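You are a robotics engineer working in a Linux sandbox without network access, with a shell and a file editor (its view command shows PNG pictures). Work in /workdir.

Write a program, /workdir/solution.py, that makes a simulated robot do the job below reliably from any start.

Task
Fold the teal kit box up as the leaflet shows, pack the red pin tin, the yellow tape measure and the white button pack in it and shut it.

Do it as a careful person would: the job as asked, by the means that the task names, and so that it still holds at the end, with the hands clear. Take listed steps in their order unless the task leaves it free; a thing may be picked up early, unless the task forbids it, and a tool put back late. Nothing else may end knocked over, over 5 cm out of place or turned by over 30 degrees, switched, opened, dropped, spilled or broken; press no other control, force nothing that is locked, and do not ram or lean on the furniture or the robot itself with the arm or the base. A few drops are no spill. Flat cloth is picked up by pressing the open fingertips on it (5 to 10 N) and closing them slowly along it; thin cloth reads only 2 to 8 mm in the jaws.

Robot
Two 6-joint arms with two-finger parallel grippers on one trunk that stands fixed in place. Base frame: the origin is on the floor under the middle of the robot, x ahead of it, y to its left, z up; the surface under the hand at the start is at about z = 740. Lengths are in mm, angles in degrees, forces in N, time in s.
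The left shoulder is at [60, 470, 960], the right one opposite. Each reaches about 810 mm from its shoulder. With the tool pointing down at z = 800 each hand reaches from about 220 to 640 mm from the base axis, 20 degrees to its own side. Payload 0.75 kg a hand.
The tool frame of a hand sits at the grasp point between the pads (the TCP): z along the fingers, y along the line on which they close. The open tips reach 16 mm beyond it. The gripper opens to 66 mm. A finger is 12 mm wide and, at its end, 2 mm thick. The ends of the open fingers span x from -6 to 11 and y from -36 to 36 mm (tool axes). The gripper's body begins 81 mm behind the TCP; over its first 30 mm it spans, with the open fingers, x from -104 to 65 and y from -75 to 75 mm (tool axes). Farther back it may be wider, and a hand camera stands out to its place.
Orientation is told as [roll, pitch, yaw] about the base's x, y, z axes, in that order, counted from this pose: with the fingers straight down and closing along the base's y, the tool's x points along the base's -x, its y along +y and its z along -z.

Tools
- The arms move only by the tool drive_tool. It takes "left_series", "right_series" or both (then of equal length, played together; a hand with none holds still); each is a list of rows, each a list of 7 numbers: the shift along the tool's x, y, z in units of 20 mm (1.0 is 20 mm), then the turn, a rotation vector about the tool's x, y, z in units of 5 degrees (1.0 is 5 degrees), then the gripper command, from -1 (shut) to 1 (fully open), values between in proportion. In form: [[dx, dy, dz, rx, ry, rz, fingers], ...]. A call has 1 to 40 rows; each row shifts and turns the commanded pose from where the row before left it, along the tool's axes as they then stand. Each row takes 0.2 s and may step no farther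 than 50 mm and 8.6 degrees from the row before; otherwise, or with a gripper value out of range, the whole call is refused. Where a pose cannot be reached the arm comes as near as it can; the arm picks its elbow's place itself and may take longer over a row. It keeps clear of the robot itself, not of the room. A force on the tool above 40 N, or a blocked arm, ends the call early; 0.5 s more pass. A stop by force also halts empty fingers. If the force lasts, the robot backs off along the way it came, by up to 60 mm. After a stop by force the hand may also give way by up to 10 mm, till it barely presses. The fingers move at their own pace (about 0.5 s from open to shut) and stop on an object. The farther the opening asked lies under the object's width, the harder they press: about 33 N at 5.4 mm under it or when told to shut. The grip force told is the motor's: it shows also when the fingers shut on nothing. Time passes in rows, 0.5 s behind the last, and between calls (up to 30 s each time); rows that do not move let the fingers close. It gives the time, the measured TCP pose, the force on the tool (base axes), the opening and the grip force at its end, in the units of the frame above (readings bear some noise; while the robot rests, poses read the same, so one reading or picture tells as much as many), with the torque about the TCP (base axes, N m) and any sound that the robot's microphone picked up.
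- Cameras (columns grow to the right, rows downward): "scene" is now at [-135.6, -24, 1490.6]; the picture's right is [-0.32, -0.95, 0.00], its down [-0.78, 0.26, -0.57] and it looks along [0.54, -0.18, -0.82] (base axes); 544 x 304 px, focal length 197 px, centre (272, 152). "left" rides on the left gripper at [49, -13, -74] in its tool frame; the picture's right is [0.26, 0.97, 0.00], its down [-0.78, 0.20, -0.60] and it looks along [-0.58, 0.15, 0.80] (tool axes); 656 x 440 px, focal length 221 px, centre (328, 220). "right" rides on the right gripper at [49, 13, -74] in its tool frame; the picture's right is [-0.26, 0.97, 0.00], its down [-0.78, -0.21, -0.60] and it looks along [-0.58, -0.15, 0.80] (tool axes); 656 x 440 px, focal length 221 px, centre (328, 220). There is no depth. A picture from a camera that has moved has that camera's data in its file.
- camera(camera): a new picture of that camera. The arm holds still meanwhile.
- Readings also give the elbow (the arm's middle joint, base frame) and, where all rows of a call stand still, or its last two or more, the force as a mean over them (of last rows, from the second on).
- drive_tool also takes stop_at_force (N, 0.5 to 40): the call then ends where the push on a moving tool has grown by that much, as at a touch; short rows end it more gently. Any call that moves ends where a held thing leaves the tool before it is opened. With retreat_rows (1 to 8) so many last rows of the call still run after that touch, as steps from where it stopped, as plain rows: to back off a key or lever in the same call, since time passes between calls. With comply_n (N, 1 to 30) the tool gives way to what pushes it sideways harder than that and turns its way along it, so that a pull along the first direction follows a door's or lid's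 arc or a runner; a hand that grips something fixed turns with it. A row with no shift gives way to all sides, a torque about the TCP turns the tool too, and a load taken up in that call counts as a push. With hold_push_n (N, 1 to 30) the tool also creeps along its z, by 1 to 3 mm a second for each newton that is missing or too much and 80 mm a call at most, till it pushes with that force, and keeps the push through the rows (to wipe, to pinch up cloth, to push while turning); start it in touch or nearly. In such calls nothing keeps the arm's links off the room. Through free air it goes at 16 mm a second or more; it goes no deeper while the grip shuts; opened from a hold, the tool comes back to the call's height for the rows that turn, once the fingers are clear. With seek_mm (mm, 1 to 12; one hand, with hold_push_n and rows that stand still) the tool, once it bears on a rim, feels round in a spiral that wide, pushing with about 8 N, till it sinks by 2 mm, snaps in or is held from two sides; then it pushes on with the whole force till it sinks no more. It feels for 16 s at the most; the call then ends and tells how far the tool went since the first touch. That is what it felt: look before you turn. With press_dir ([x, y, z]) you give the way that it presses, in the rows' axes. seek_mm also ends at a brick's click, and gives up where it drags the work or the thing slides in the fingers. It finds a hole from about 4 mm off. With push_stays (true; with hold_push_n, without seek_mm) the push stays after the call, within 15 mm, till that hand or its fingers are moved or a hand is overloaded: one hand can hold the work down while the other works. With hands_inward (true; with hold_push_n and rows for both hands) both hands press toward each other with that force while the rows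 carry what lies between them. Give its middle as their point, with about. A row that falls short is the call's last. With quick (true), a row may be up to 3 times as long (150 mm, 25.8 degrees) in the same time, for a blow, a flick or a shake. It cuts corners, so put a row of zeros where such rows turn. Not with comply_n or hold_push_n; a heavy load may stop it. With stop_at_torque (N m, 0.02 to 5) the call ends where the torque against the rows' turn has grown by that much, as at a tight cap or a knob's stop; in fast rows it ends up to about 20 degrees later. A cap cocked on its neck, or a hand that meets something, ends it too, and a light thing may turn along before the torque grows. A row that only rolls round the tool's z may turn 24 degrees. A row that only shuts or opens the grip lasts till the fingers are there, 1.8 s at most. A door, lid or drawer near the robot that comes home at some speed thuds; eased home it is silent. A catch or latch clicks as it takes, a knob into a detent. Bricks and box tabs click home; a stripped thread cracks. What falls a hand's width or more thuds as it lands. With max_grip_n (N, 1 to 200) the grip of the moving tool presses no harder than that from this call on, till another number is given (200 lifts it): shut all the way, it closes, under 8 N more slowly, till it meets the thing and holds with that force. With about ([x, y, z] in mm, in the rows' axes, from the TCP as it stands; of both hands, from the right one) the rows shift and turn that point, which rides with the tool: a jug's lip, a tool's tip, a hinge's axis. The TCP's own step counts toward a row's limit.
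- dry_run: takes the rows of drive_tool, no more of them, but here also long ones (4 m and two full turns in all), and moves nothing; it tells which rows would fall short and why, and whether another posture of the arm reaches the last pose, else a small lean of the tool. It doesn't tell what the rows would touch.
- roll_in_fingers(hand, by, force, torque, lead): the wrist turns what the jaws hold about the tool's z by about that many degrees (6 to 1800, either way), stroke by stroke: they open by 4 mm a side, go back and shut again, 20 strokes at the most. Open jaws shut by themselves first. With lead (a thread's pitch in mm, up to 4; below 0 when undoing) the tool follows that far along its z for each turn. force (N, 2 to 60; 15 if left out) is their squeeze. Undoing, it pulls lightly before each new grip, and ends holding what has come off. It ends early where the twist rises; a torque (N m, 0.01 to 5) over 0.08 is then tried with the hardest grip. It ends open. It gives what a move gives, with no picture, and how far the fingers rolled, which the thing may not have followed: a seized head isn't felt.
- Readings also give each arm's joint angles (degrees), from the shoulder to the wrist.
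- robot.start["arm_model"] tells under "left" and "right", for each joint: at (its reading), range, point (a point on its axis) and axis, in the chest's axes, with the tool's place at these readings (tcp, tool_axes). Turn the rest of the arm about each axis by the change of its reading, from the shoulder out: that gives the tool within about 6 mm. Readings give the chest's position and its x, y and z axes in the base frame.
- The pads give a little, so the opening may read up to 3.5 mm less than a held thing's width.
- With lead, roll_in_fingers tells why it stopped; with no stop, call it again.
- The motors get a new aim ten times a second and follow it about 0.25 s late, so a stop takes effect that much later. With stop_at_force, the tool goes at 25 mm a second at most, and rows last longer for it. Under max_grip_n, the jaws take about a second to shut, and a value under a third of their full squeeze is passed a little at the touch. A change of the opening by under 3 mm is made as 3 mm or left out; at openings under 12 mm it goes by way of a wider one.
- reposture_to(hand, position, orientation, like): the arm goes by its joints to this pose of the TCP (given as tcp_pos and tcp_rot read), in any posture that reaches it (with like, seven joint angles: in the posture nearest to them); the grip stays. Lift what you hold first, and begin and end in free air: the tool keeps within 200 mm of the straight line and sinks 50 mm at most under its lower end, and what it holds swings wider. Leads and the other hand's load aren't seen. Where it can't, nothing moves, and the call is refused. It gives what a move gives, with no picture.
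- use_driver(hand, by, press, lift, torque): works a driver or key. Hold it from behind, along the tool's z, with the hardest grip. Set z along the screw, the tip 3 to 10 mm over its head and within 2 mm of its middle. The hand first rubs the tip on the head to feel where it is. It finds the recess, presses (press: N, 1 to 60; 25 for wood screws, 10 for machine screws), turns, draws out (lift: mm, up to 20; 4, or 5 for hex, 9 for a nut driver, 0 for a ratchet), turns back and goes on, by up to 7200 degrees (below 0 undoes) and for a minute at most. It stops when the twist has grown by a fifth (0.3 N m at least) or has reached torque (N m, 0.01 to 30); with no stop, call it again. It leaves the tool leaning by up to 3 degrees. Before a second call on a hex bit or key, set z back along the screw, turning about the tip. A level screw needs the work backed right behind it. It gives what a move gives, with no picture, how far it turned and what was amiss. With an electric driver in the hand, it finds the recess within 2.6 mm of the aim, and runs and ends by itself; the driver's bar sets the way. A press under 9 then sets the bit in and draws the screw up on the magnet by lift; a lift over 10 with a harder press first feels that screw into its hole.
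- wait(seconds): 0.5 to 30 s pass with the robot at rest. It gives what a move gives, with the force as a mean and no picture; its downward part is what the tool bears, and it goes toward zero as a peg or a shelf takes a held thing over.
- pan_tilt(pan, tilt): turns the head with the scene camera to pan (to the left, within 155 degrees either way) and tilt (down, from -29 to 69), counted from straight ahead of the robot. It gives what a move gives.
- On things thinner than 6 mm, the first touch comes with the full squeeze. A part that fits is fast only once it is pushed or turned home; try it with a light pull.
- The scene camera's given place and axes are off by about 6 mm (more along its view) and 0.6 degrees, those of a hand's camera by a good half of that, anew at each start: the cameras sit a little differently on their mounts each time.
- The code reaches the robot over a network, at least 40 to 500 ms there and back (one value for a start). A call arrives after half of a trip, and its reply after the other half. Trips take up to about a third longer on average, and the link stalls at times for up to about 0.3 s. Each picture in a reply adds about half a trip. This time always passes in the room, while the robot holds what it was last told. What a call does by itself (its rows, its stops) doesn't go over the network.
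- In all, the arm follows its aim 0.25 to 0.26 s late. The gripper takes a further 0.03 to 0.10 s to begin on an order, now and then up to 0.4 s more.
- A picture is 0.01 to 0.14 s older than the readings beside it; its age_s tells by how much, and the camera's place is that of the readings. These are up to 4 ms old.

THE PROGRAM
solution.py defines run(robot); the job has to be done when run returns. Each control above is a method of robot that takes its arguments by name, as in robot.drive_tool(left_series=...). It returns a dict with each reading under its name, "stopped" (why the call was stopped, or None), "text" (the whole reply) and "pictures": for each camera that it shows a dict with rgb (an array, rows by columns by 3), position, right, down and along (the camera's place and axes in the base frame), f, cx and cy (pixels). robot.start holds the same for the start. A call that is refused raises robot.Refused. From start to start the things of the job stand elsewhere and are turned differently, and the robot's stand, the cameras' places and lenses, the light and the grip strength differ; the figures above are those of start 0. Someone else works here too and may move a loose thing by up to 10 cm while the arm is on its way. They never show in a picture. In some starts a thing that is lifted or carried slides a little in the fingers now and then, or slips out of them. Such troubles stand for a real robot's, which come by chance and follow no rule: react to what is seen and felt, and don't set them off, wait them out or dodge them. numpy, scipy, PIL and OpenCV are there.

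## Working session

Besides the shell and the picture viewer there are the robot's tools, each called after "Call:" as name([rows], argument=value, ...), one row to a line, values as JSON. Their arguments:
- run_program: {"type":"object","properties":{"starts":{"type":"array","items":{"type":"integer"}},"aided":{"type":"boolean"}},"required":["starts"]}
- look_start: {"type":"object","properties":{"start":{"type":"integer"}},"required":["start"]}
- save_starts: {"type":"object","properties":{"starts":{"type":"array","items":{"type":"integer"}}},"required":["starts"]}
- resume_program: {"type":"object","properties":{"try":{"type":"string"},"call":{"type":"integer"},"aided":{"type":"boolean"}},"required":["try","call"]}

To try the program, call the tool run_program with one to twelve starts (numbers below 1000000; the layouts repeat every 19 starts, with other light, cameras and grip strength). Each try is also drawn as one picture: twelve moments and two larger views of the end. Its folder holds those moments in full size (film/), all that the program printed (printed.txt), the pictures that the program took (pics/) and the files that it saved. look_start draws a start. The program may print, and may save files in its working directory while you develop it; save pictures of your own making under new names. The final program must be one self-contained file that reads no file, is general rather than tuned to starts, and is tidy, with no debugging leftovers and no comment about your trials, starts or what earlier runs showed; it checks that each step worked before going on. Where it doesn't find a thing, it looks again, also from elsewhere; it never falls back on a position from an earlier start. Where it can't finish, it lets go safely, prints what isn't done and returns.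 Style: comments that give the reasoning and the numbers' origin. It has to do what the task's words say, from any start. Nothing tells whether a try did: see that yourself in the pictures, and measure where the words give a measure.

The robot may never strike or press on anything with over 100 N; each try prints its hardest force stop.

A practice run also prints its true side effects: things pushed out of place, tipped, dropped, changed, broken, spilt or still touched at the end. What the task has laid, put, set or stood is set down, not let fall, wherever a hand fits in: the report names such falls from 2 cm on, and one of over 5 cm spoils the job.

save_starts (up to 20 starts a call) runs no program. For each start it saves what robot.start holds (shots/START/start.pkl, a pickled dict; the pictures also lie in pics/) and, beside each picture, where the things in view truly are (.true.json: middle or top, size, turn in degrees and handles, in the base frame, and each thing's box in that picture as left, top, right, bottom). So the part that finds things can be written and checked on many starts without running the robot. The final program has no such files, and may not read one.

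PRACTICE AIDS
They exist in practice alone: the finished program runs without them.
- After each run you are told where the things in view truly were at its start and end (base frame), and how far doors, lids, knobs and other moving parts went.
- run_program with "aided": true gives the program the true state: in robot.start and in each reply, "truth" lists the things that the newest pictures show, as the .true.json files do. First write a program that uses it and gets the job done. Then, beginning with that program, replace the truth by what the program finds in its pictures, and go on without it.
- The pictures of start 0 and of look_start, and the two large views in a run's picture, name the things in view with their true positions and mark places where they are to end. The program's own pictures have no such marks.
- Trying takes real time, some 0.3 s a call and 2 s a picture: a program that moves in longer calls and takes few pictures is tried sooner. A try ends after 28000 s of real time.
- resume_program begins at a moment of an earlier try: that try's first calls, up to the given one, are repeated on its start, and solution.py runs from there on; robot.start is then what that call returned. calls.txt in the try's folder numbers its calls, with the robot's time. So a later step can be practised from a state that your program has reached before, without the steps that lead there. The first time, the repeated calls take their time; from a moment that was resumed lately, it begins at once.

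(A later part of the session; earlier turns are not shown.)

```bash
cd /workdir/dev; cat src/f_stroke.py
```

```text
# ---------------------------------------------------------------------------------------------
# Folding a flap with one hand. One fingertip pins the card just inside the crease, the other takes
# the flap's edge, and the hand leans over about the first; so the blank is not pushed about.
# ---------------------------------------------------------------------------------------------
# A crease that was bent to an angle springs back to SET_SHARE of what lay beyond SET_FROM degrees.
SET_SHARE, SET_FROM = 0.6, 14.0
# A crease's spring (N mm for each degree and each mm of its length).
CREASE_STIFFNESS = 0.047
# At a greater lean the rail of the fingers would come down on the card.
MOST_LEAN = 50.0
# Under this angle a flap's rim sticks to the finger that presses on it (friction 0.7); above, it slides.
STICKING = 33.0
# A fingertip sinks into what it presses on by 1 mm for 17 N. With the outer tip so much lower than the inner
# one (mm), it bears two thirds of the load, and so reaches down to the very bottom of a flat flap's rim.
DIP = 3.5
# For each flap: where along its crease it may be taken, the heading of a hand that closes across it, and its span.
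GRIPS = {'far': ((0, 55, -55), -90, 51), 'near': ((0, 55, -55), -90, 51),
         'far wing': ((-205, -240), -90, 43), 'near wing': ((205, 240), -90, 43), 'tuck': ((0, 40, -40), 0, 44)}


def set_after(bend):
    return SET_SHARE * (bend - SET_FROM)


def crease_moment(name, now, bend):
    """What it takes (N mm) to bend a crease that rests at one angle to another."""
    panel = PANELS[name]
    return CREASE_STIFFNESS * np.ptp(panel.outline @ panel.axis[:2]) * max(bend - max(now, set_after(bend)), 0)


class Stroke:
    """One stroke on a flap, at a place along its crease."""

    def __init__(self, box, name, along):
        panel, (_, heading, self.span) = PANELS[name], GRIPS[name]
        self.name, self.set = name, max(box[name], 0.0)
        self.outward, self.axis = box.R @ panel.outward, box.R @ panel.axis
        self.crease = box.at(*(panel.crease + along * panel.axis)[:2], CARD)
        self.upright = aim(box['yaw'] + heading, 90)
        if self.set < STICKING:
            # The open jaws have to span the inner tip's inset and the flap, with some mm to spare.
            self.inset = min(62 - self.span * cos(self.set), 15)
            self.opening = self.inset + self.span * cos(self.set) + 3.5
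        else:
            # The outer tip has to come down beyond the flap's edge, which is less sure when it is raised.
            beyond = self.span * cos(self.set) + 4 + 4 * sin(self.set)
            self.inset = min(FULL_OPENING - beyond, 42)
            self.opening = min(self.inset + beyond + 1, FULL_OPENING)
        # A new crease takes 4 N at the rim, and a fingertip holds on a rim with 0.3 of the squeeze.
        self.squeeze = np.interp(self.set, [2, 10], [16, 8])
        self.lean = np.interp(self.inset, [26, 42], [MOST_LEAN, 42])
        self.hover = self.pose(-3, self.opening, 0).but(opening=FULL_OPENING).free(80)

    def pose(self, lean, opening, press, bend=0.0, drag=0.0, outer=0.0):
        """The inner tip is on the card, and the hand drags away from the flap with so many N. The outer tip
        bears a share of the press."""
        turn = rot(self.axis, lean)
        half = turn @ self.outward * opening / 2
        # As the flap leans over, the outer tip's push passes ever nearer to the inner tip.
        moment = crease_moment(self.name, self.set, bend) * np.clip(1 + self.inset * cos(bend) / 40, 0, 1)
        return Pose(self.crease - self.inset * self.outward + half, turn @ self.upright, opening,
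                    -press * Z - drag * self.outward, np.cross(half, press * Z) * (1 - 2 * outer) + self.axis * moment)

    def pinned_at(self, pose):
        """Takes the crease to lie by the inner tip of a pose; the blank moves with that tip."""
        self.crease = self.crease + (pose.finger(-self.outward) + self.inset * self.outward - self.crease) * [1, 1, 0]

    def opening_for(self, lean, bend):
        """The opening at which the outer finger holds the flap at an angle, by its face or else by its tip."""
        crease = vec(self.inset * cos(lean) - CARD / 2 * sin(lean), -self.inset * sin(lean) - CARD / 2 * cos(lean))
        along = vec(cos(bend - lean), sin(bend - lean))
        root = crease + CARD / 2 * vec(along[1], -along[0])
        edge = root + self.span * along
        tip = root + along * min(self.span, -root[1] / max(along[1], 0.01))
        return max(edge[0] - 0.1 * edge[1], tip[0])

    def holding(self, lean, bend, press, drag=0.0, under=0.0, outer=0.0):
        """The jaws hold the flap at an angle, and are asked for so many mm less than that takes."""
        opening = self.opening_for(lean, bend)
        return self.pose(lean, opening, press, bend, drag, outer).but(opening=opening - under)

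    def carried(self, lean):
        """The flap's angle at a lean, while its edge sticks to the finger where it was caught."""
        sine = (self.span * sin(self.set) + self.inset * sin(lean)) / self.span
        return max(self.set, lean + min(np.degrees(np.arcsin(min(sine, 1))), 60))


def strokes_on(name):
    """The step of folding a flap: the strokes that it takes from here on, at any place along the crease."""
    def step(box):
        points = raised(box, [part for part, panel in PANELS.items() if name in (part, panel.parent)])
        for hand in HANDS if name in ('far', 'near') else ('left',):
            for along in GRIPS[name][0]:
                now, last = Stroke(box, name, along), Stroke(box.but({name: max(box[name], 70)}), name, along)
                poses = [now.hover, now.pose(-3, now.opening, 20, outer=0.5),
                         *(now.holding(lean, now.carried(lean), 16) for lean in (17, 34, now.lean)), last.holding(last.lean, 140, 14)]
                yield Way((hand, along), {hand: poses}, clearance(poses, points))
    return step


class Folder(Placer):
    def set_astride(self, hand, stroke):
        """Sets the fingertips down on both sides of a flat flap. Gives the lean and the press, or None if it is stopped."""
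        body, arm = self.body, self.arms[hand]
        lean, press = -np.degrees(DIP / stroke.opening), 13
        for again in (False, True, True):
            if not body.move(hand, stroke.pose(lean, stroke.opening, press, outer=0.6), step=4):
                return None
            # The force that is read includes the joints' friction, and must stay well under the robot's stop at 40 N.
            press = np.clip(press + 28 - length(arm.force), 12, 22)
            lack = DIP - (arm.pose.finger(-stroke.outward) - arm.pose.finger(stroke.outward))[2]
            if again and abs(lack) < 0.4:
                break
            lean -= np.clip(1.3 * lack, -1.2, 1.2)
        return lean, press

    def catch_rim(self, hand, stroke):
        """The inner tip pulls the rim against the outer finger. Gives the press that it then has, or None if that fails."""
        body, arm = self.body, self.arms[hand]
        if stroke.set > 8:
            press = 13
            body.move(hand, stroke.pose(0, stroke.opening, press), step=4)
            catch = [stroke.holding(0, stroke.set, press, 2, under) for under in (-2, 0, 2, 5, 8, 11, 11, 11)]
        else:
            astride = self.set_astride(hand, stroke)
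            if astride is None:
                return None
            lean, press = astride
            catch = [stroke.holding(lean + more, stroke.set, press, 3, under, outer) for more, under, outer in
                     ((0.6, 0, 0.3), (0.6, 3, 0.3), (0, 3, 0.6), (0, 6, 0.6), (0, 13, 0.6), (0.7, 13, 0.4), (1.5, 13, 0.15), (2.2, 13, 0), (3, 13, 0))]
        if not body.play({hand: catch}, max_grip_n=stroke.squeeze) or body.reply[hand + '_gripper_force'] < 2:
            return None
        stroke.inset = np.clip(stroke.inset + arm.opening + 1 - stroke.opening_for(0, stroke.set), 3, 22)
        stroke.pinned_at(arm.pose)
        return press

    def lean_over(self, hand, stroke, press):
        """The jaws squeeze the rim so hard that friction lifts it as the hand leans; hardest and slowest till a new crease
        has given, at about 20 degrees. Gives the lean that is reached and whether the rim came along."""
        stages = [(stroke.squeeze, np.arange(2, 28, 2.5)), (7, (30, 35, 40, 45, 50))]
        for squeeze, leans in stages if stroke.set < 8 else [(stroke.squeeze, (2, 6, 11, 16, 21, 26, 32, 38, 44, 50))]:
            path = [stroke.holding(a, stroke.carried(a), press - max(a - 25, 0) / 5, 3, 8) for a in leans]
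            if not self.body.play({hand: path}, max_grip_n=squeeze) or self.body.reply[hand + '_gripper_force'] < 1.5:
                return leans[-1], False
        return leans[-1], True

    @guarded
    def lift(self, name, hand, along):
        """Raises a flap from the table. Each lean leaves it higher, so the next catches its rim further up on the finger."""
        body, arm, stroke = self.body, self.arms[hand], Stroke(self.box, name, along)
        start, crease = stroke.pose(-3, stroke.opening, 0), stroke.crease
        self.expect({name: self.box[name]}, moved=12)
        body.fly(hand, start.free(10 + stroke.span * sin(stroke.set)), within=1.8)
        body.move(hand, start, step=4)
        press = self.catch_rim(hand, stroke)
        if press:
            lean, caught = self.lean_over(hand, stroke, press)
            # A leaning fingertip bites into the card. So it stays where it is till the hand is upright again.
            stroke.pinned_at(arm.pose)
            body.move(hand, stroke.pose(lean * 0.6, arm.opening + 3 * caught, 6), stroke.pose(0, arm.opening + 9 * caught, 3), step=20)
            self.box = self.box.placed(self.box.placing + stroke.crease - crease)
            if caught:
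                self.expect({name: set_after(stroke.carried(lean))})
        here = arm.pose.but(opening=arm.goal.opening)
        body.move(hand, here, here.free(8), here.but(opening=FULL_OPENING).free(16), step=6)
        body.fly(hand, stroke.hover.shifted(stroke.crease - crease))
        self.observe(hand)

    @guarded
    def stroke(self, name, hand, along, bend, squeeze):
        """Takes a flap that stands steeply enough to slide on the finger, and bends it far over."""
        body, arm, stroke = self.body, self.arms[hand], Stroke(self.box, name, along)
        lean, reached, start = stroke.lean, stroke.carried(stroke.lean), stroke.pose(-2, stroke.opening, 0)
        body.fly(hand, start.free(stroke.span * sin(stroke.set) + 12), within=1.5)
        body.fly(hand, start.free(10), step=10, within=2.5)
        # A side's ears meet the walls' panels at 140 degrees, and are bent back a little.
        self.expect({ear: self.box[ear] - 6 for ear in EARS if PANELS[ear].parent == name}, 15)
        self.expect({name: max(stroke.set, min(set_after(bend), 85))}, moved=12)
        body.move(hand, start, stroke.pose(0, stroke.opening, 16), step=4)
        path = [stroke.holding(a, stroke.carried(a), 16 - a / 25) for a in np.linspace(0, lean, 11)]
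        if body.move(hand, *path, step=16, max_grip_n=18):
            folding = [stroke.holding(lean, a, 14) for a in np.arange(bend, min(reached, bend - 1), -6)[::-1]]
            body.play({hand: body.path(hand, folding, 10) + folding[-1:] * 3}, max_grip_n=squeeze)
        # A leaning fingertip that is driven into the card sticks in it. So the press comes off before the jaws open.
        wide = np.minimum(stroke.opening_for(lean, reached) + vec(0, 6, 14), FULL_OPENING)
        for _ in range(3):
            if body.release(hand, stroke.pose(lean, arm.opening, 2).but(opening=arm.goal.opening), stroke.pose(lean, wide[0], 2), step=5):
                break
        body.move(hand, stroke.pose(lean - 22, wide[1], 5), stroke.pose(lean - 32, wide[2], 0), stroke.pose(8, stroke.opening, 0).free(8), step=12)
        body.fly(hand, stroke.hover)
        self.observe(hand)

    def lift_flap(self, name, later):
        for _ in range(14):
            if self.box[name] >= STICKING:
                return
            self.lift(name, *self.get_ready(strokes_on(name), later))
        if self.box[name] < STICKING:
            raise Failed(f'the {name} flap does not come off the table')

    def fold(self, name, strokes, enough, bend, squeeze, later):
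        """Strokes a flap till some strokes have left it at a sufficient angle; a second one adds about 5 degrees."""
        for _ in range(strokes + 3):
            self.lift_flap(name, later)
            self.stroke(name, *self.get_ready(strokes_on(name), later), bend, squeeze)
            strokes -= self.box[name] >= enough
            if not strokes:
                break
        if self.box[name] < enough - 5:
            raise Failed(f'the {name} flap does not stay folded')
```

```bash
cd /workdir/dev; cat src/g_tray.py
```

```text
# ---------------------------------------------------------------------------------------------
# The ears and the front wall: one hand holds the floor down while the other folds.
# ---------------------------------------------------------------------------------------------
# How far an ear is bent, and the angle at which it then has to rest. The front wall pushes its ears the rest of the way.
# The back wall cannot: by then the sides are locked upright, and it would jam under an ear that stuck out.
EAR_BEND, EAR_REST = {'front': 155.0, 'back': 168.0}, {'front': 62.0, 'back': 83.0}
# The slope of the hand that goes under the front flap; at a lesser one its rail would meet the things on the board.
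WEDGE, FLATTEST = 48.0, 33.0
# The top of the front wall is bent so far beforehand; a little further, the flap would meet the hand that holds the wall.
TOP_BEND = 118.0
# From this sum of its three creases on, the front wall is rolled over and its tabs are on the floor; home, it is 270.
FRONT, ROLLED = ('front', 'top', 'inner'), 255.0


def holding(box, hand, v, elevation, push, spin=0):
    """A hand that comes along the blank from its own side and presses on the middle line of the floor."""
    return touching(box.at(0, v, CARD), aim(box['yaw'] - 90 * SIDE[hand], elevation, spin), box.R @ push)


def ear_bend(name):
    return EAR_BEND[name.split()[1]]


def ear_start(box, name):
    """An angle that lies well behind an ear. One that is still unfolded may have been bent back, which is hard to see."""
    return min(box[name], 75) - 15 if box[name] > 30 else min(box[name], -10) - 17


def ear_hands(name):
    """The hand that pushes an ear, and the one that holds the floor."""
    return HANDS if 'back' in name else HANDS[::-1]


def ear_poses(box, name, angles, elevation):
    """The open hand straddles an ear's end, and the tip of its outer finger takes the ear round. It pushes
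    low down and far out: a push at the rim would fold the side, on which the ear hangs, instead."""
    panel, lever, poses = PANELS[name], 47.0, []
    s, t = np.sign(panel.outline[0])
    for angle in angles:
        bent = box.but({name: angle, panel.parent: np.interp(angle, [30, 90], [box[panel.parent], 87])})
        R = aim(box['yaw'] - 90 * t + s * t * np.interp(angle, [60, 135, 168], [0, 35, 44]), elevation)
        finger, upper = R[:, 1] * np.sign(R[:, 1] @ box.R[:, 0] * s), R[:, 0] * np.sign(R[2, 0])
        tip = bent.at(s * np.interp(angle, [0, 60, 140], [107, 113, 102]), t * (EAR_CREASE + lever), 0, name) - 4.7 * upper
        opening = np.interp(angle, [15, 90], [40, 16])
        push = bent.inward(name) * crease_moment(name, box[name], angle) / lever - Z * np.interp(angle, [60, 100], [0, 2])
        poses.append(Pose(tip - finger * opening / 2, R, opening, push))
    return poses


def ear_step(name):
    def step(box):
        pusher, holder = ear_hands(name)
        # Planned for upright sides, also while they still lie flat.
        box = box.but({side: max(box[side], 80) for side in ('far', 'near')})
        points = raised(box, [name, PANELS[name].parent])
        for elevation in (55, 63):
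            poses = ear_poses(box, name, (ear_start(box, name), 60, 100, ear_bend(name)), elevation)
            holds = [holding(box, holder, 45 * SIDE[holder], steep, -17 * Z) for steep in (50, 62)]
            # Once the front wall stands, the right hand holds the box down by that.
            for hold in holds if box['front'] < 60 else [on_ridge(box, (0, -21))]:
                yield Way((elevation, hold), {pusher: [poses[0].free(65), *poses], holder: [hold.free(70), hold]},
                          min(clearance(poses, points), clearance([hold], raised(box))) + 6)
    return step


def front_angle(box):
    return sum(box[name] for name in FRONT)


def on_flap(box, elevation, finger, tip, opening, push):
    """The right hand comes along the blank and closes in its direction. The tip of its upper finger (1) or
    of its lower one (-1) is at a point."""
    R = aim(box['yaw'] + 90, elevation, -90)
    half = R[:, 1] * np.sign(R[:, 1] @ box.R[:, 1]) * finger * opening / 2
    return Pose(tip - half, R, opening, push, np.cross(half, push))


def bent_front(box, front, top, inner):
    return box.but(front=front, top=top, inner=inner)


def front_view(box):
    """Where the right hand waits and looks while it works on the front."""
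    return Pose(box.at(0, -175, 125), aim(box['yaw'] + 90, 58, -90), FULL_OPENING)


def floor_hold(box):
    """The left hand holding the floor down. It leans toward the front, against the push that the other hand gives."""
    return holding(box, 'left', 60, 44, vec(0, -1.5, -18))


def with_ears(box):
    """The box as it will be once its sides and ears are folded."""
    return box.but({side: max(box[side], 80) for side in ('far', 'near')}).but({ear: max(box[ear], 70) for ear in EARS})


def wall_hold(box):
    """The left hand reaching through between the ears, and holding the front wall flat on the table."""
    return holding(box, 'left', -102, 46, vec(0, -1.5, -20))


def wedge_pose(box):
    """The lower fingertip of the right hand under the rim of the front flap, as that lies while the front wall is flat."""
    rim = box.but(front=0).at(0, INNER_END, 0, 'inner')
    tip = rim + 12 * box.R[:, 1] + Z * (max(rim[2] - 16, TABLE + 2.5) - rim[2])
    return on_flap(box, WEDGE, -1, tip, 36, 0 * Z)


def raising_pose(box, front, top, force):
    """The lower fingertip pushing on the inner wall. Of the creases that are free, the one farthest away gives."""
    bent = bent_front(box, front, top, box['inner'] + 2 * force)
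    return on_flap(box, WEDGE, -1, bent.at(0, INNER_END + 13, 0, 'inner'), 36, force * bent.inward('inner'))


def creasing_pose(box, top, force):
    """The shut right hand pushing the flap over, beside the left hand's fingers."""
    bent = bent_front(box, 0, top, box['inner'] + 2 * force)
    return touching(bent.at(-36, INNER_CREASE - 27, 0, 'inner'), aim(box['yaw'] + 90, 42, -90), force * bent.inward('inner'), Z)


def crease_step(box):
    box = with_ears(box)
    floor, wall, wedge = floor_hold(box), wall_hold(box), wedge_pose(box)
    right = [front_view(box), wedge.shifted(-26 * Y), raising_pose(box, 0, 66, 3), creasing_pose(box, TOP_BEND, 4)]
    for elevation in (80, 65):
        for side, s in (('far', 1), ('near', -1)):
            pinch = Pose(box.at(s * (HALF_WIDTH + 28), 0, CARD / 2, side), aim(box['yaw'] - 90, elevation), 28)
            way = Way(pinch, {'left': [pinch.free(70), floor, wall], 'right': right},
                      min(clearance([pinch], raised(box, [side])), clearance([floor], raised(box))) + 6)
            way.poses['left'].append(pinch)
            yield way


def rolling_pose(box, front, top, inner, radius, push, lean):
    """The upper fingertip on the inner wall, so many mm from its crease, and the lower one on the front wall. The fingers'
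    faces part by 6 degrees each, so the hand goes beyond the upright to lay the lower one flat on the wall."""
    bent, V = bent_front(box, front, top, inner), box.R[:, 1]
    tip, wall = bent.at(0, INNER_CREASE - radius, 0, 'inner'), bent.inward('front')
    across = tip - bent.at(0, -HALF_DEPTH - 36, 0, 'front')
    elevation = np.clip(angle_of(across @ V, across[2]), FLATTEST, 95)
    opening = across @ wall / ((sin(elevation) * V + cos(elevation) * Z) @ wall)
    pose = on_flap(box, elevation, 1, tip, np.clip(opening, 9, FULL_OPENING), box.R @ vec(0, *push))
    return pose.but(R=pose.R @ rot(Y, -lean))


def standing_pose(box, front, force):
    """The lower finger under the top of the front wall; the flap passes between the open jaws."""
    bent, elevation = box.but(front=front), np.interp(front, [25, 85], [46, FLATTEST])
    corner, slope = bent.at(0, TOP_CREASE, 0, 'front'), max(front, elevation)
    tip = corner + box.R @ vec(0, cos(slope), -sin(slope)) * min(12, (corner[2] - TABLE - 2) / sin(slope))
    return on_flap(box, elevation, -1, tip, FULL_OPENING, force * bent.inward('front'))


def rolling_poses(box, lean):
    """The jaws roll the top and the inner wall over the ears. The front wall has to stand first: an inner wall that
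    came down on the ears before would drag them inward and then jam on them. For the same reason the flap is let up
    once, after it has pushed the ears level. In the end the upper tip is at the wall's very rim, since the tabs rub
    hard on the floor before they reach their slots."""
    bend = box['top'] + box['inner']
    rolling = [rolling_pose(box, front, top, inner, radius, (2, -down), lean) for front, top, inner, radius, down in (
        (86, 58, 2, 27, 0.3), (88, 70, 3, 31, 1), (89, 82, 4, 34, 2), (90, 90, 7, 36, 4), (88, 68, 3, 35, 0), (89, 84, 5, 37, 2),
        (90, 90, 16, 38, 6), (90, 86, 36, 39, 6), (90, 86, 52, 40, 5), (90, 88, 62, 43, 6), (90, 90, 65, 46, 7))
        if top + inner > bend + 3 or inner > 50]
    standing = [standing_pose(box, front, 2.6) for front in np.linspace(box['front'], 88, 5)]
    return [standing[0].free().shifted(-75 * standing[0].R[:, 2]), standing[0].free(), *standing[1:], *rolling]


def roll_step(box):
    box = with_ears(box)
    if box['top'] + box['inner'] < 45:
        box = bent_front(box, 10, 55, 0)
    hold, points = floor_hold(box), raised(bent_front(box, 90, 90, 90), [*FRONT, *EARS])
    for lean in (0, 8, 16, 22):
        poses = rolling_poses(box, lean)
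        yield Way(lean, {'left': [hold.free(70), hold], 'right': [front_view(box), poses[1], poses[5], poses[-4], poses[-1]]},
                  min(clearance([hold], raised(box)), clearance(poses[-1:], points)) + 6)


def on_ridge(box, push):
    """The right hand lying on the top of the front wall, which a fingertip would slip off."""
    R = aim(box['yaw'] + 90, FLATTEST)
    return Pose(box.at(0, -72, WALL + CARD + 0.5) + 14 * R[:, 2] + 10.4 * R[:, 0] * np.sign(R[2, 0]), R, 0, box.R @ vec(0, *push))


class Tray(Folder):
    @guarded
    def push_ear(self, name, elevation, hold):
        body, box, (pusher, holder) = self.body, self.box, ear_hands(name)
        poses = ear_poses(box, name, np.linspace(ear_start(box, name), ear_bend(name), 25), elevation)
        self.press(holder, hold.placed(box.placing))
        body.fly(pusher, poses[0].free(65), poses[0], step=12, within=2)
        self.expect({name: min(set_after(ear_bend(name)), 88)}, moved=10)
        body.follow(pusher, poses[1:] + poses[-1:] * 2, every=4, limit=(12, 10))
        # The way back stays low, so that the finger does not lift the ear and tip the side.
        low = self.arms[pusher].goal.p[2]
        back = [pose.free(low - pose.p[2]) for pose in ear_poses(box, name, np.linspace(ear_bend(name), 60, 6), elevation)]
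        body.move(pusher, *back, back[-1].free(30), step=10)
        body.fly(pusher, back[-1].free(85))
        self.let_go(holder)
        self.observe(pusher, holder)

    def fold_ear(self, name, later):
        for _ in range(4):
            self.push_ear(name, *self.get_ready(ear_step(name), later))
            if self.box[name] > EAR_REST[name.split()[1]]:
                return
        if self.box[name] < 55:
            raise Failed(f'the {name} does not stay folded')

    def get_under_front(self, pinch):
        """The flat flap offers no hold. So the left hand tips the blank up by a side, and the right puts a finger under it."""
        body, box, V = self.body, self.box, self.box.R[:, 1]
        wedge, pinch = wedge_pose(box), pinch.placed(box.placing)
        body.fly('right', wedge.shifted(-34 * V).free(30), wedge.shifted(-26 * V), within=2)
        if box.at(0, INNER_END, 0, 'inner')[2] > TABLE + 16:
            body.fly('right', wedge, step=8, within=2.5)
            return
        shut = pinch.but(opening=0)
        body.fly('left', pinch.free(32), pinch, step=12)
        body.play({'left': [shut] * 6}, max_grip_n=12)
        body.move('left', shut.free(42), step=10)
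        body.fly('right', wedge, step=8, within=2.5)
        body.move('left', shut.free(3), pinch.free(3), pinch.free(4), pinch.free(50), step=8)

    @guarded
    def crease_front(self, pinch):
        """Breaks the front wall's crease, and bends the first crease of its top far over. Of the top's two creases, the one
        that has been bent further stays the softer. It has to be the first: a top that lags leaves the tabs too high."""
        body, box, V = self.body, self.box, self.box.R[:, 1]
        self.expect({name: box[name] for name in FRONT}, moved=15)
        self.get_under_front(pinch)
        if box['front'] < 8:
            self.press('left', floor_hold(box))
            body.follow('right', [raising_pose(box, a, box['top'] + 4, 1.6) for a in np.linspace(8, 56, 6)], every=3, limit=(5, 6), step=8)
            body.move('right', raising_pose(box, 35, box['top'], 0), raising_pose(box, 15, box['top'], 0), wedge_pose(box), step=14)
            self.let_go('left', 45)
        wall = wall_hold(box)
        body.fly('left', wall.free(70), wall.free(22), within=2)
        body.move('left', wall.free(), wall, step=4)
        body.follow('right', [raising_pose(box, 0, a, 3) for a in np.linspace(box['top'] + 8, 66, 6)], every=3, limit=(5, 6), step=7)
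        back = [raising_pose(box, 0, a, 0) for a in (50, 34)]
        clear = creasing_pose(box, 36, 0).shifted(-32 * V)
        body.move('right', *back, back[-1].shifted(-30 * V), clear, clear, step=12)
        body.follow('right', [creasing_pose(box, a, 4) for a in np.linspace(50, TOP_BEND, 8)], every=2, limit=(10, 8), step=8)
        body.move('right', *[creasing_pose(box, a, 0) for a in (100, 75, 55)], creasing_pose(box, 55, 0).shifted(-25 * V), step=12)
        self.expect({'front': 10, 'top': 55})
        self.expect({'inner': box['inner']}, 8)
        self.leave_front()

    def leave_front(self):
        self.body.fly('right', front_view(self.box))
        self.let_go('left', 70)
        self.observe(*HANDS)

    def pinch_front(self, astride):
        """Shuts the jaws on the rolled wall, which brings the tabs over their slots. Tells whether they got so far."""
        body, arm, V = self.body, self.arms['right'], self.box.R[:, 1]
        # They shut about the outer finger, with hardly a push downward, which would only add to the tabs' friction.
        here = astride.but(p=arm.pose.p, push=2 * V - 3 * Z)
        shut = here.shifted((9 - arm.opening) / 2 * V).but(opening=0)
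        body.play({'right': [here] * 3 + [here.toward(shut, share) for share in np.linspace(0.1, 1, 10)] + [shut] * 2}, max_grip_n=200)
        # A hard pinch holds the inner wall up by friction; under a light one it is drawn down. The jaws then open about
        # the inner finger, or else the tabs would spring back short of their slots.
        shut, width, arm.ahead = shut.but(p=arm.pose.p, twist=0 * Z), arm.opening, np.zeros(3)
        body.play({'right': [shut.but(push=-down * Z) for down in (3, 5, 7, 9, 9, 9, 9)]}, max_grip_n=10)
        loose = [shut.shifted(-more / 2 * V).but(opening=width + more, push=-2.5 * V - 5 * Z) for more in (0, 4, 8, 12, 12, 12)]
        body.play({'right': [pose.but(opening=before.opening) for pose, before in zip(loose, [shut] + loose)]})
        here = arm.pose.but(opening=40)
        body.move('right', here, here.but(opening=50).free(65), step=8)
        return width < 12

    def press_ridge(self):
        """The tabs stand over their slots, and a push on the wall's top sends them home."""
        body, ridge = self.body, on_ridge(self.box, (0, 0))
        body.fly('right', ridge.free(30), ridge.free(10), within=2)
        for down in (8, 16, 23):
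            body.move('right', on_ridge(self.box, (2, -down)), step=4)
        self.let_go('right')
        self.expect(dict.fromkeys(FRONT, 90), 12)

    @guarded
    def roll_front(self, lean):
        body, arm, V, poses = self.body, self.arms['right'], self.box.R[:, 1], rolling_poses(self.box, lean)
        self.press('left', floor_hold(self.box))
        if front_angle(self.box) < ROLLED:
            body.heard = ''
            body.fly('right', poses[0], step=16, within=2.5)
            body.fly('right', poses[1].shifted(-14 * poses[1].R[:, 2]), step=10, within=2)
            self.expect({'front': 52, 'top': 55, 'inner': 40}, moved=12)
            body.follow('right', poses[1:], limit=(6, 9), step=6, max_grip_n=20)
            for _ in range(3):
                if arm.pose.p[2] > poses[-1].p[2] + 1.5:
                    body.follow('right', poses[-1:] * 2, limit=(6, 12))
        else:
            beside = poses[-1].free().shifted(-9 * V)
            self.go('right', beside.free(65), within=2)
            body.move('right', beside, poses[-1].free(), step=6)
        if self.pinch_front(poses[-1]):
            self.expect({'front': 90, 'top': 76, 'inner': 103, 'far': 88, 'near': 88, 'far front ear': 90, 'near front ear': 90}, 12)
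        body.fly('right', front_view(self.box))
        self.observe('right')
        if front_angle(self.box) >= ROLLED:
            self.press_ridge()
        self.leave_front()

    def lock_front(self):
        """The tabs click as they go home."""
        self.body.heard = ''
        for _ in range(8):
            if self.box['top'] + self.box['inner'] < 45:
                self.crease_front(self.get_ready(crease_step, [roll_step]))
            else:
                self.roll_front(self.get_ready(roll_step))
            if 'click' in self.body.heard and front_angle(self.box) >= ROLLED:
                self.locked = ('far', 'near', *FRONT, 'far front ear', 'near front ear')
                self.box = self.box.but(dict.fromkeys(self.locked, 89.5))
                return
        raise Failed('the front wall does not lock')
```

```bash
cd /workdir/dev; cat src/h_lid.py src/j_job.py
```

```text
# ---------------------------------------------------------------------------------------------
# The back wall and the lid.
# ---------------------------------------------------------------------------------------------
LIFTED = 58.0
# With the lid folded so far, the tuck flap's rim is 20 mm over the front wall. It clears that wall from 100 degrees on.
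AJAR, TUCKED = 62.0, 112.0


def made_up(box):
    """The box as it will be once its front is locked and the lid's flaps are folded."""
    return box.but({name: max(box[name], 88) for name in ('far', 'near', 'front', 'top', 'inner', 'far wing', 'near wing')},
                   tuck=max(box['tuck'], 45))


def lifting_pose(box, wing, back, opening):
    """The left hand on a wing, by which it lifts the lid. It pulls outward as well, so that the lid's own crease stays straight."""
    bent, s = box.but(back=back), np.sign(PANELS[wing].outward[0])
    R = aim(box['yaw'] - 90, 62 + back + box['lid'])
    pull = (1.8 * bent.inward('back') + 2.5 * bent.frame('back')[1][:, 1]) * (back > box['back'])
    return Pose(bent.at(s * (WING_CREASE + 22), 195, CARD / 2, wing), R, opening, pull)


def lid_pose(box, back, lid, radius, force):
    """The shut left hand pushing on the lid from behind, so many mm from its crease."""
    bent = box.but(back=back, lid=lid)
    R = aim(box['yaw'] - 90, np.interp(back + lid, [40, 90, 160], [18, 32, 55]))
    return touching(bent.at(0, LID_CREASE + radius, 0, 'lid'), R, force * bent.inward('lid'), bent.inward('lid'))


def behind_lid(box, radius):
    start = lid_pose(box, box['back'], box['lid'], radius, 0)
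    return [start.shifted(60 * box.R[:, 1]), start.shifted(12 * box.R[:, 1])]


def closing_pose(box, back, lid, force, brace=0.0):
    """The upper fingertip of the left hand on the lid, and the lower one behind the back wall. That keeps the wall upright,
    which the wings need to pass the ears, and braces the box against a push from the front."""
    bent, V = box.but(back=back, lid=lid), box.R[:, 1]
    tip = bent.at(0, LID_CREASE + 48, 0, 'lid')
    across = tip - bent.at(0, HALF_DEPTH + 38, 0, 'back')
    # While the lid still overhangs, the hand lies flat and half shut, to fit in between it and the table.
    R = aim(box['yaw'] - 90, max(angle_of(-across @ V, across[2]), np.clip(back + lid - 27, 12, 24)), 90)
    opening = np.interp(back + lid, [55, 100], [14, length(across)])
    half, push = R[:, 1] * np.sign(R[:, 1] @ (Z - V)) * opening / 2, force * bent.inward('lid')
    return Pose(tip - half, R, opening, push - brace * V, np.cross(half, push + brace * V))


def closing_start(box):
    start = closing_pose(box, box['back'], box['lid'], 0)
    return [start.shifted(box.R @ vec(0, 75, 25)), start.shifted(16 * box.R[:, 1])]


def tuck_pose(box, lid, tuck):
    """The shut right hand pushing on the tuck flap from the front."""
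    bent, radius = box.but(back=90, lid=lid, tuck=tuck), 23
    force = min(crease_moment('tuck', box['tuck'], tuck), 125) / radius
    return Pose(bent.at(0, TUCK_CREASE + radius, 0, 'tuck') - 2 * bent.inward('tuck'), aim(box['yaw'] + 90, 45, -90), 0, force * bent.inward('tuck'))


def on_lid(box, down):
    return touching(box.at(0, -52, WALL + CARD), aim(box['yaw'] + 90, 50, -90), -down * Z)


def back_step(box):
    box = made_up(box)
    rest, upright = box.but(back=max(box['back'], set_after(LIFTED))), box.but(back=92)
    pushing = [*behind_lid(rest, 122), lid_pose(box, 92, 0, 122, 2)]
    for wing in ('far wing', 'near wing'):
        lifting = [lifting_pose(box, wing, box['back'], 28).free(70)] + [lifting_pose(box, wing, a, 0) for a in (0, LIFTED)]
        for v, elevation, spin in ((20, 56, -90), (8, 64, -90), (20, 56, 0), (-5, 76, -90), (-5, 70, 0)):
            hold = holding(box, 'right', v, elevation, -14 * Z, spin)
            yield Way((wing, hold), {'left': lifting + pushing if box['back'] < 18 else pushing, 'right': [hold.free(80), hold]},
                      clearance([hold], raised(upright)) + 4)


def shut_step(box):
    box = made_up(box)
    if box['back'] < 25:
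        box = box.but(back=45, lid=10)
    left = [*closing_start(box), closing_pose(box, 90, 30, 4), closing_pose(box, 90, 88, 10)]
    right = [on_ridge(box, (0, 0)).free(50), on_ridge(box, (3, -14)), tuck_pose(box, AJAR, 40), tuck_pose(box, 77, 100)]
    yield Way((), {'left': left, 'right': right}, AMPLE)


class Lid(Tray):
    def lift_lid(self, wing):
        body, box = self.body, self.box
        start = lifting_pose(box, wing, box['back'], 28)
        body.fly('left', start.free(32), within=2)
        body.fly('left', start, step=10)
        body.play({'left': [start.but(opening=0)] * 6}, max_grip_n=14)
        body.follow('left', [lifting_pose(box, wing, a, 0) for a in np.linspace(box['back'], LIFTED, 9)[1:]], every=4, limit=(6, 6), step=12)
        down = [lifting_pose(box, wing, a, 0).free() for a in np.linspace(LIFTED, set_after(LIFTED), 4)]
        loose = down[-1].but(opening=30)
        body.move('left', *down, loose, loose, loose.shifted(-55 * loose.R[:, 2]), step=12)
        self.expect({'back': set_after(LIFTED)})

    @guarded
    def raise_back(self, wing, hold):
        body = self.body
        self.press('right', hold.placed(self.box.placing))
        self.expect({'back': self.box['back'], 'lid': self.box['lid']}, 8, 4)
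        if self.box['back'] < 18:
            self.lift_lid(wing)
            self.go('left', behind_lid(self.box, 122)[0])
            self.observe(*HANDS)
        box = self.box
        if box['back'] >= 18:
            angles = [(a, box['lid'] + 10) for a in np.linspace(box['back'], 90, 7)] + [(90, 22), (90, 32)]
            body.fly('left', behind_lid(box, 122)[1], within=3)
            body.follow('left', [lid_pose(box, a, lid, 122, a / 50) for a, lid in angles], every=3, step=12)
            self.expect({'back': 41, 'lid': 9}, 9, 4)
            body.move('left', *[lid_pose(box, a, lid, 122, 0) for a, lid in np.linspace((90, 32), (40, 8), 6)],
                      behind_lid(self.box, 122)[0], step=16)
        self.let_go('right', 80)
        body.fly('right', front_view(box))
        self.observe(*HANDS)

    def fold_back(self, also):
        """Stands the back wall up, where there is room for some later steps too: from then on the box can no longer be turned."""
        for again in (False, False, True, True):
            for ear in EARS[:2]:
                if self.box['back'] < 18 and (again or self.box[ear] < EAR_REST['back']):
                    self.push_ear(ear, *self.get_ready(ear_step(ear), [back_step]))
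            self.raise_back(*self.get_ready(back_step, (), also))
            if self.box['back'] > 30:
                return
        raise Failed('the back wall does not stay up')

    @guarded
    def push_shut(self):
        body, box, V, (left, right) = self.body, self.box, self.box.R[:, 1], self.arms.values()
        self.press('right', on_ridge(box, (3, -14)))
        self.expect({'back': box['back'], 'lid': 40, 'tuck': box['tuck']}, moved=12)
        body.fly('left', closing_start(box)[1], step=12, within=2.5)
        # The back wall has to stand before the wings come down, which is from 43 degrees of the lid on.
        rising = np.linspace((box['back'], box['lid'] + 6), (90, max(box['lid'] + 6, 30)), 6)
        body.follow('left', [closing_pose(box, back, lid, 2.5) for back, lid in rising], every=2, limit=(8, 8), step=9)
        body.follow('left', [closing_pose(box, 91, lid, 4, 1.5) for lid in (36, 42, 49, 56)], limit=(8, 8), step=6, max_grip_n=20)
        self.let_go('right', 6)
        body.follow('left', [closing_pose(box, 90, AJAR, 4)] * 2, limit=(8, 8))
        first = tuck_pose(box, AJAR, box['tuck'] - 35).free()
        body.fly('right', right.goal.shifted(-62 * V), first.shifted(vec(0, 0, 6) - 42 * V), first, step=12, within=2)

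        def both(lid, tuck, force):
            """A step of both hands, each led on by what it lacks."""
            pusher = tuck_pose(box, lid, tuck)
            poses = {'left': closing_pose(box, 90, lid, force, 0.7 * pusher.push @ V), 'right': pusher}
            body.play({hand: body.path(hand, [pose.shifted(self.arms[hand].ahead)], 4) for hand, pose in poses.items()})
            for hand, pose in poses.items():
                self.arms[hand].ahead = np.clip(self.arms[hand].ahead + 0.6 * (pose.p - self.arms[hand].pose.p), -9, 9)

        for tuck in (*np.linspace(box['tuck'], TUCKED, 5), TUCKED):
            both(AJAR, tuck, 3.5)
        for lid, tuck in ((66, 112), (70, 112), (73, 110), (76, 106), (78, 101), (80, 94)):
            both(lid, tuck, 5)
        # The flap's rim is now behind the front wall. It is let spring against that, or it would come down on the things.
        here = right.pose.but(opening=0)
        body.play({'left': body.path('left', [closing_pose(box, 90, 80, 5.5).shifted(left.ahead)], 2),
                   'right': body.path('right', [here.free(2).shifted(-8 * V), here.free(16).shifted(-32 * V)], 5)})
        body.follow('left', [closing_pose(box, 90, lid, force) for lid, force in ((84, 7), (88, 9))], limit=(8, 8))
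        body.fly('right', right.goal.free(30), on_lid(box, 0).free(36), step=12)
        for down in (0, 8, 17):
            body.move('right', on_lid(box, down), step=4)
        self.let_go('left', 4)
        body.fly('left', left.goal.but(opening=FULL_OPENING).shifted(box.R @ vec(0, 10, 25)), left.goal.shifted(box.R @ vec(0, 90, 80)), step=12)
        self.let_go('right', 10)
        body.fly('right', front_view(box))
        self.expect({'back': 89, 'lid': 91, 'tuck': 89})
        self.observe(*HANDS)

    def shut(self):
        for _ in range(2):
            self.get_ready(shut_step)
            self.push_shut()
            if self.box['back'] + self.box['lid'] > 170 and self.box['lid'] > 84:
                return
        raise Failed('the lid does not stay shut')


# ---------------------------------------------------------------------------------------------
# The job.
# ---------------------------------------------------------------------------------------------
def survey_poses(hand, box, higher):
    """Poses from which a hand sees the flat blank. They differ in every joint, so that each joint's zero shows."""
    s = SIDE[hand]
    x, y = np.clip(box['x'], 250, 480), np.clip(box['y'], -100, 270) + (60 if hand == 'left' else -30)
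    return [Pose((max(x + dx, 290), y + dy * s, z + higher), R, FULL_OPENING) for dx, dy, z, R in (
        (-20, 90, 900, aim(-90 * s, 90, 15 * s)), (-20, 20, 850, aim(-80 * s, 60, 90 * s)), (-40, 20, 870, aim(0, 105)),
        (10, 20, 850, aim(-60 * s, 55, -100 * s)), (-10, 60, 850, aim(-90 * s, 80)))]


class Job(Packer):
    def swing_to(self, hand, pose):
        """Before the room is known: takes a hand, high over the table, to a pose or the nearest that it reaches. Tells whether it got there."""
        arm = self.arms[hand]
        shifts = np.stack(np.meshgrid(np.arange(-60, 21, 10), np.arange(0, 241, 20) * SIDE[hand], (0, 20, 40)), -1).reshape(-1, 3)
        lack = np.maximum(10 - self.own_margin(hand, pose.shifted(shifts))[0], 0)
        try:
            self.body.fly(hand, *arm.swing(arm.goal, pose.shifted(shifts[np.argmin(length(shifts * [2, 1, 2]) + 50 * lack)]))[1:], step=32)
        except Stopped:
            return False
        return True

    def survey(self):
        """Finds the flat blank, calibrates both arms on it, and finds the leaflet and the board."""
        body = self.body
        views = [View(name, picture) for name, picture in body.robot.start['pictures'].items()]
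        for higher in (0, 15, 30):
            box = search_blank(sum(card_map(view, view.given) * (1 if view.name == 'scene' else 0.3) for view in views), np.arange(-60, 61, 3))[1]
            self.swing_to('right', self.PARK['right'])
            views = []
            for hand in HANDS:
                views += [body.look(hand) for pose in survey_poses(hand, box, higher) if self.swing_to(hand, pose)]
                self.swing_to(hand, self.PARK[hand])
            overview = [body.look('right'), body.look('scene')]
            views.append(overview[1])
            if len(views) < 9:
                continue
            # Someone may have moved the blank meanwhile; then the views do not agree, and are taken anew.
            cals, body.scene_error, self.box, misses = calibrate(views, box)
            if sum(len(miss) >= 50 and np.median(np.abs(miss)) < 1 for miss in misses) < len(views) - 2:
                continue
            for hand, arm in self.arms.items():
                arm.cal = cals[hand]
                arm.goal = arm.pose
            self.leaflet = Leaflet.find([(view, body.camera(view)) for view in views], self.box)
            self.board = Board.find([(view, body.camera(view)) for view in overview])
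            if self.leaflet and self.board:
                return
        raise Failed('the blank, the leaflet and the board cannot all be made out')

    def fold_sides(self):
        self.fold('far', 2, 70, 170, 200, [strokes_on('near')])
        self.fold('near', 2, 70, 170, 200, [ear_step(EARS[0])])

    def fold_ears(self):
        for i, name in enumerate(EARS):
            self.fold_ear(name, [*map(ear_step, EARS[i + 1:]), crease_step, roll_step])

    def fold_flaps(self):
        """The lid's flaps are creased while it still lies on the table, which then backs them."""
        later = [strokes_on('near wing'), strokes_on('tuck')]
        self.fold('far wing', 2, 80, 165, 24, later)
        self.fold('near wing', 2, 80, 165, 24, later[1:])
        self.fold('tuck', 1, 45, 115, 24, [])

    def stand_back(self):
        self.park('right')
        self.arms['right'].correct(0 * Z)
        self.board = Board.find([self.sight('right'), self.sight('scene')]) or self.board
        for name in SIZES:
            self.find_thing(name)
        self.fold_back([*map(self.pack_step, SIZES), shut_step])

    def pack_all(self):
        self.park('left')
        for name in SIZES:
            self.pack(name)


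def run(robot):
    job = Job(Body(robot))
    steps = [('finding the box', job.survey), ('folding the sides up', job.fold_sides), ('folding the ears in', job.fold_ears),
             ('locking the front wall', job.lock_front), ("folding the lid's flaps", job.fold_flaps),
             ('standing the back wall up', job.stand_back), ('packing', job.pack_all), ('shutting the lid', job.shut)]
    try:
        while steps:
            steps[0][1]()
            steps.pop(0)
        print('The box is folded, packed and shut.')
    except (Failed, robot.Refused) as trouble:
        print(f'Stopped, since {trouble}. Not done: {", ".join(words for words, _ in steps)}.')
        job.withdraw()
```

```bash
cd /workdir/dev; cat spy.py truth.py; cat ov sec
```

```text
# ------------------------------- development only -------------------------------
import pickle, glob, time, sys, types, traceback
np.set_printoptions(suppress=True, precision=1, linewidth=200)
T0 = time.time()
LOG = open('log.txt', 'w')
def log(*a): print(*a, file=LOG, flush=True)
SHORT = {'left side': 'near', 'right side': 'far', 'left front ear': 'near front ear', 'right front ear': 'far front ear', 'left back ear': 'near back ear',
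         'right back ear': 'far back ear', 'front wall': 'front', 'wall top': 'top', 'inner wall': 'inner', 'back wall': 'back', 'lid': 'lid', 'left lid wing': 'near wing', 'right lid wing': 'far wing'}
ABBR = {'far': 'F', 'near': 'N', 'front': 'fr', 'top': 'to', 'inner': 'in', 'back': 'ba', 'lid': 'li', 'tuck': 'tu', 'far wing': 'Fw', 'near wing': 'Nw', 'far front ear': 'Ff', 'near front ear': 'Nf', 'far back ear': 'Fb', 'near back ear': 'Nb'}
class Spy:
    def __init__(s, robot, n=0):
        s.robot = robot; s.start = robot.start; s.Refused = robot.Refused; s.n = n; s.truth = robot.start.get('truth'); s.last = robot.start; s.bad = 0; s.known = {}; s.things = {}; s.shown = {}; s.note()
    def __getattr__(s, name):
        def call(**kw):
            r = getattr(s.robot, name)(**kw); s.n += 1; s.truth = r.get('truth', s.truth); s.note()
            if 'left_tcp_pos' in r: s.last = r
            if r.get('t', 0) > VARIANT.get('limit', 1e9) or time.time() - T0 > VARIANT.get('wall', 1e9): raise RuntimeError('time cap')
            extra = [l for l in r['text'].split('\n') if not l.startswith(('t:', 'left_', 'right_', 'chest', 'left joints', 'right joints', 'head', 'taken', 'stops so far'))]
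            if extra: log('   !', s.n, str(extra)[:220])
            return r
        return call
    def note(s):
        for t in s.truth or []:
            s.things[t['name']] = t
            if t['name'] == 'teal kit box': s.known.update(x=t['centre'][0], y=t['centre'][1], yaw=t['yaw'], z=t['centre'][2], tilt=t['tilt'])
            elif 'now' in t and t['name'].startswith('teal'): s.known[SHORT.get(t['name'][13:], 'tuck')] = t['now']
    def state(s): return {k: v for k, v in s.known.items() if k not in ('z', 'tilt')}
    def brief(s, full=False):
        out = [f'{ABBR.get(k, k)}={v:g}' for k, v in s.known.items() if (abs(v) > .5 and (k != 'z' or v > 742) if full else abs(v - s.shown.get(k, 0)) >= 1)]
        s.shown.update({k: v for k, v in s.known.items() if full or abs(v - s.shown.get(k, 0)) >= 1}); return ' '.join(out)
JOB = None
def who():
    skip = ('play', 'spy_play', 'move', 'fly', 'follow', 'release', 'who', '<listcomp>', '<dictcomp>', 'spy_look', 'look')
    return next(f'{f.name}' for f in traceback.extract_stack()[::-1] if f.name not in skip)
_play = Body.play
def spy_play(self, paths, free=False, **options):
    try: done = _play(self, paths, free, **options)
    except Stopped as e: log('   ! ', who(), e); raise
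    box = JOB.box if JOB else None; parts = []
    for h in paths:
        a = self.arms[h]; R = box.R if box else np.eye(3)
        parts.append(f"{h[0]} {np.round(box.local(a.pose.p) if box else a.pose.p).astype(int)} e{(a.pose.p - a.goal.p + a.ahead) @ R} F{np.round(a.force @ R).astype(int)} o{a.opening:.0f} g{self.reply[h + '_gripper_force']:.0f}")
    log(' ', self.robot.n, who(), *parts, '|', self.robot.brief()); return done
Body.play = spy_play
PICS = []
_look = Body.look
def spy_look(self, name):
    view = _look(self, name)
    PICS.append(dict(n=self.robot.n, name=name, q=view.q, opening=view.opening, truth=dict(self.robot.known), things=dict(self.robot.things), who=[f.name for f in traceback.extract_stack()[-9:-1]], prior=JOB.box.state if JOB and JOB.box else None,
                     cal={h: a.cal.values for h, a in self.arms.items()}, arms={h: (a.q, a.opening) for h, a in self.arms.items()}, scene_error=self.scene_error, frame=getattr(JOB, 'frame', None), doubt=dict(JOB.doubt), locked=JOB.locked))
    return view
Body.look = spy_look
def timed(cls, name, show=lambda *a: ''):
    f = getattr(cls, name)
    def g(self, *a, **k):
        t = time.process_time(); log(f'>{name}', *[x for x in a if isinstance(x, (str, int, float, np.ndarray))]); r = f(self, *a, **k)
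        if show(r) != '': log(f'<{name}', show(r), f'cpu {time.process_time() - t:.1f}')
        return r
    setattr(cls, name, g)
timed(Placer, 'best_placing', lambda r: str(r)); timed(Folder, 'stroke'); timed(Folder, 'lift'); timed(Tray, 'push_ear'); timed(Tray, 'roll_front'); timed(Tray, 'crease_front'); timed(Lid, 'raise_back'); timed(Lid, 'push_shut'); timed(Packer, 'bring'); timed(Packer, 'slid', lambda r: str(r)); timed(Room, 'back_off'); timed(Room, 'look_around'); timed(Placer, 'slide')
_choose = Placer.choose
def spy_choose(self, step):
    r = _choose(self, step); log('  margin', step.__qualname__.split('.')[0], round(r[0], 1)); return r
Placer.choose = spy_choose
def _mod():
    m = types.ModuleType('solmod'); sys.modules['solmod'] = m
    for k, v in list(globals().items()):
        if isinstance(v, type) and v.__module__ in (__name__, 'solmod', 'builtins') and k[0].isupper(): v.__module__ = 'solmod'; setattr(m, k, v)
def save(job, name):
    _mod(); body = job.body; r, rep = body.robot, body.reply; body.robot = None; body.reply = {k: v for k, v in rep.items() if k != 'pictures'}
    pickle.dump((r.n, r.known, r.things, job), open(f'ck_{name}.pkl', 'wb')); body.robot = r; body.reply = rep; log('CHECKPOINT', name, 'call', r.n, 't', rep['t'], r.brief(True))
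def job_from(robot, run, name):
    global JOB
    _mod(); n, known, things, JOB = pickle.load(open(glob.glob(f'/workdir/runs/{run}*/ck_{name}.pkl')[0], 'rb'))
    JOB.body.robot = Spy(robot, n); JOB.body.robot.known = {**known, **JOB.body.robot.known}; JOB.body.robot.things = {**things, **JOB.body.robot.things}; return JOB
def to_seen(job, p, yaw):
    """true frame -> the frame of the calibration"""
    true, seen = job.frame; d = seen[2] - true[2]
    return (rot(Z, d) @ (vec(p[0], p[1], 0) - true * [1, 1, 0]) + seen * [1, 1, 0])[:2], yaw + d
FITS = []
_follow_box = follow_box
def follow_box(*a):
    FITS.append(_follow_box(*a)); return FITS[-1]
def short(box): return ' '.join(f'{ABBR.get(k, k)}={v:.0f}' for k, v in box.state.items() if abs(v) > 3)
_observe = Room.observe
def spy_observe(self, *hands):
    FITS.clear(); _observe(self, *hands); r = self.body.robot; st = r.state()
    head = ('   ->', r.n, ''.join(h[0] for h in hands), ' '.join(f'{f.share:.2f}/{f.count}' for f in FITS), '' if self.sure else 'UNSURE', *[self.arms[h].offset for h in hands])
    if 'x' not in st: return log(*head, short(self.box))
    p, yaw = to_seen(self, (st['x'], st['y']), st['yaw']); true = self.box.but(st).placed((*p, yaw))
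    d = {k: self.box[k] - true[k] for k in true.state}; d['inner'] += d['top']; d['top'] /= 2
    off = [k for k, v in d.items() if abs(v) > (3.5 if k in 'xy' else 1.5 if k == 'yaw' else 5)]
    bad = [k for k, v in d.items() if abs(v) > (8 if k in 'xy' else 4 if k == 'yaw' else 25 if 'ear' in k else 14)]
    log(*head, r.brief(True), *(['ERR'] + [f'{ABBR.get(k, k)} {self.box[k]:.0f}/{true[k]:.0f}' for k in off] if off else []), 'BAD' if bad else '')
    if bad and VARIANT.get('help'): self.box, self.sure = true, True; log('   HELP', bad)
Room.observe = spy_observe
_spot = Packer.spot
def spy_spot(self, name, sights, *a):
    th = _spot(self, name, sights, *a); t = self.body.robot.things.get(name); ok = th is not None
    if t:
        p, yaw = to_seen(self, t['centre'], t['yaw'])
        log('   thing', name, ok, t['centre'], t['yaw'], t['tilt'], 'err', *([np.r_[th.foot - [*p, t['foot_top_z'][0]], (th.yaw - yaw + 90) % 180 - 90]] if ok else []))
    else: log('   thing', name, ok, *([th.foot, round(th.yaw)] if ok else []))
    return th
Packer.spot = spy_spot
_calibrate = calibrate
def calibrate(views, box):
    r = _calibrate(views, box); log('CALIBRATE', r[2].placing, [(len(m), np.median(abs(m)).round(2).item()) for m in r[3]]); return r
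def begin(robot):
    global JOB
    JOB = job = Job(Body(Spy(robot))); job.survey(); st = job.body.robot.state(); T = job.body.robot.things
    job.frame = (vec(st['x'], st['y'], st['yaw']) if 'x' in st else job.box.placing, job.box.placing)
    log('SURVEY', *job.frame, 'leaflet', job.leaflet.foot, 'board', job.board.centre, [(k, T[k]['centre']) for k in ('box leaflet', 'notions board') if k in T]); [log(a.cal.values) for a in job.arms.values()]
    save(job, 'survey'); return job
def stages(job, first='fold_sides', last=None):
    names = ['fold_sides', 'fold_ears', 'lock_front', 'fold_flaps', 'stand_back', 'pack_all', 'shut']
    for name in names[names.index(first):names.index(last) + 1 if last else None]:
        try:
            getattr(job, name)(); save(job, name)
        except Exception as e:
            log(traceback.format_exc()); print('failed in', name, repr(e)[:70], end=' ')
            if 'time cap' in repr(e): break
            try: job.withdraw(); job.sure = False
            except Exception: break
            if name in ('stand_back', 'shut') or not VARIANT.get('go_on'): break
        finally: pickle.dump(PICS, open('pics.pkl', 'wb'))
    else: print('done', end=' ')
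    print('t', round(job.body.reply['t']), 'wall', round(time.time() - T0))
#!/bin/bash
# ov RUN_start [from-regex] [lines] [width]: overview up to first traceback
f=$(ls -d /workdir/runs/$1* | tail -1)/log.txt
sed 's/  */ /g; s/\[ /[/g; s/ \]/]/g' $f | awk "/${2:-SURVEY}/{f=1} f" | awk '/^Traceback/{if(!ENVIRON["ALL"]) exit} {print}' | grep -vE "^ [0-9]+ |^\[|^>best_placing|^ File" | sed -E 's/\[[-0-9. ]*\] \[[-0-9. ]*\] x=/x=/; s/\[[-0-9. ]*\] x=/x=/; s/\.[0-9]( |$)/\1/g; s/ cpu.*//; s/\.\]/]/; s/\. / /g' | awk '/^ margin/{m=m" "$3; n=$2; next} {if(m!=""){printf "(%s%s) ", n, m; m=""}; if($0~/^[<>]/) printf "%s ", $0; else print}' | head -${3:-60} | cut -c1-${4:-260}
#!/bin/bash
# sec RUNDIR_SUFFIX from-regex lines width
sed 's/  */ /g; s/\[ /[/g; s/ \]/]/g' $(ls -d /workdir/runs/$1* | tail -1)/log.txt | awk -v n=${3:-30} "/$2/{f=1} f&&c<n{print; c++}" | sed 's/\.\([] ]\)/\1/g' | cut -c1-${4:-130}
```

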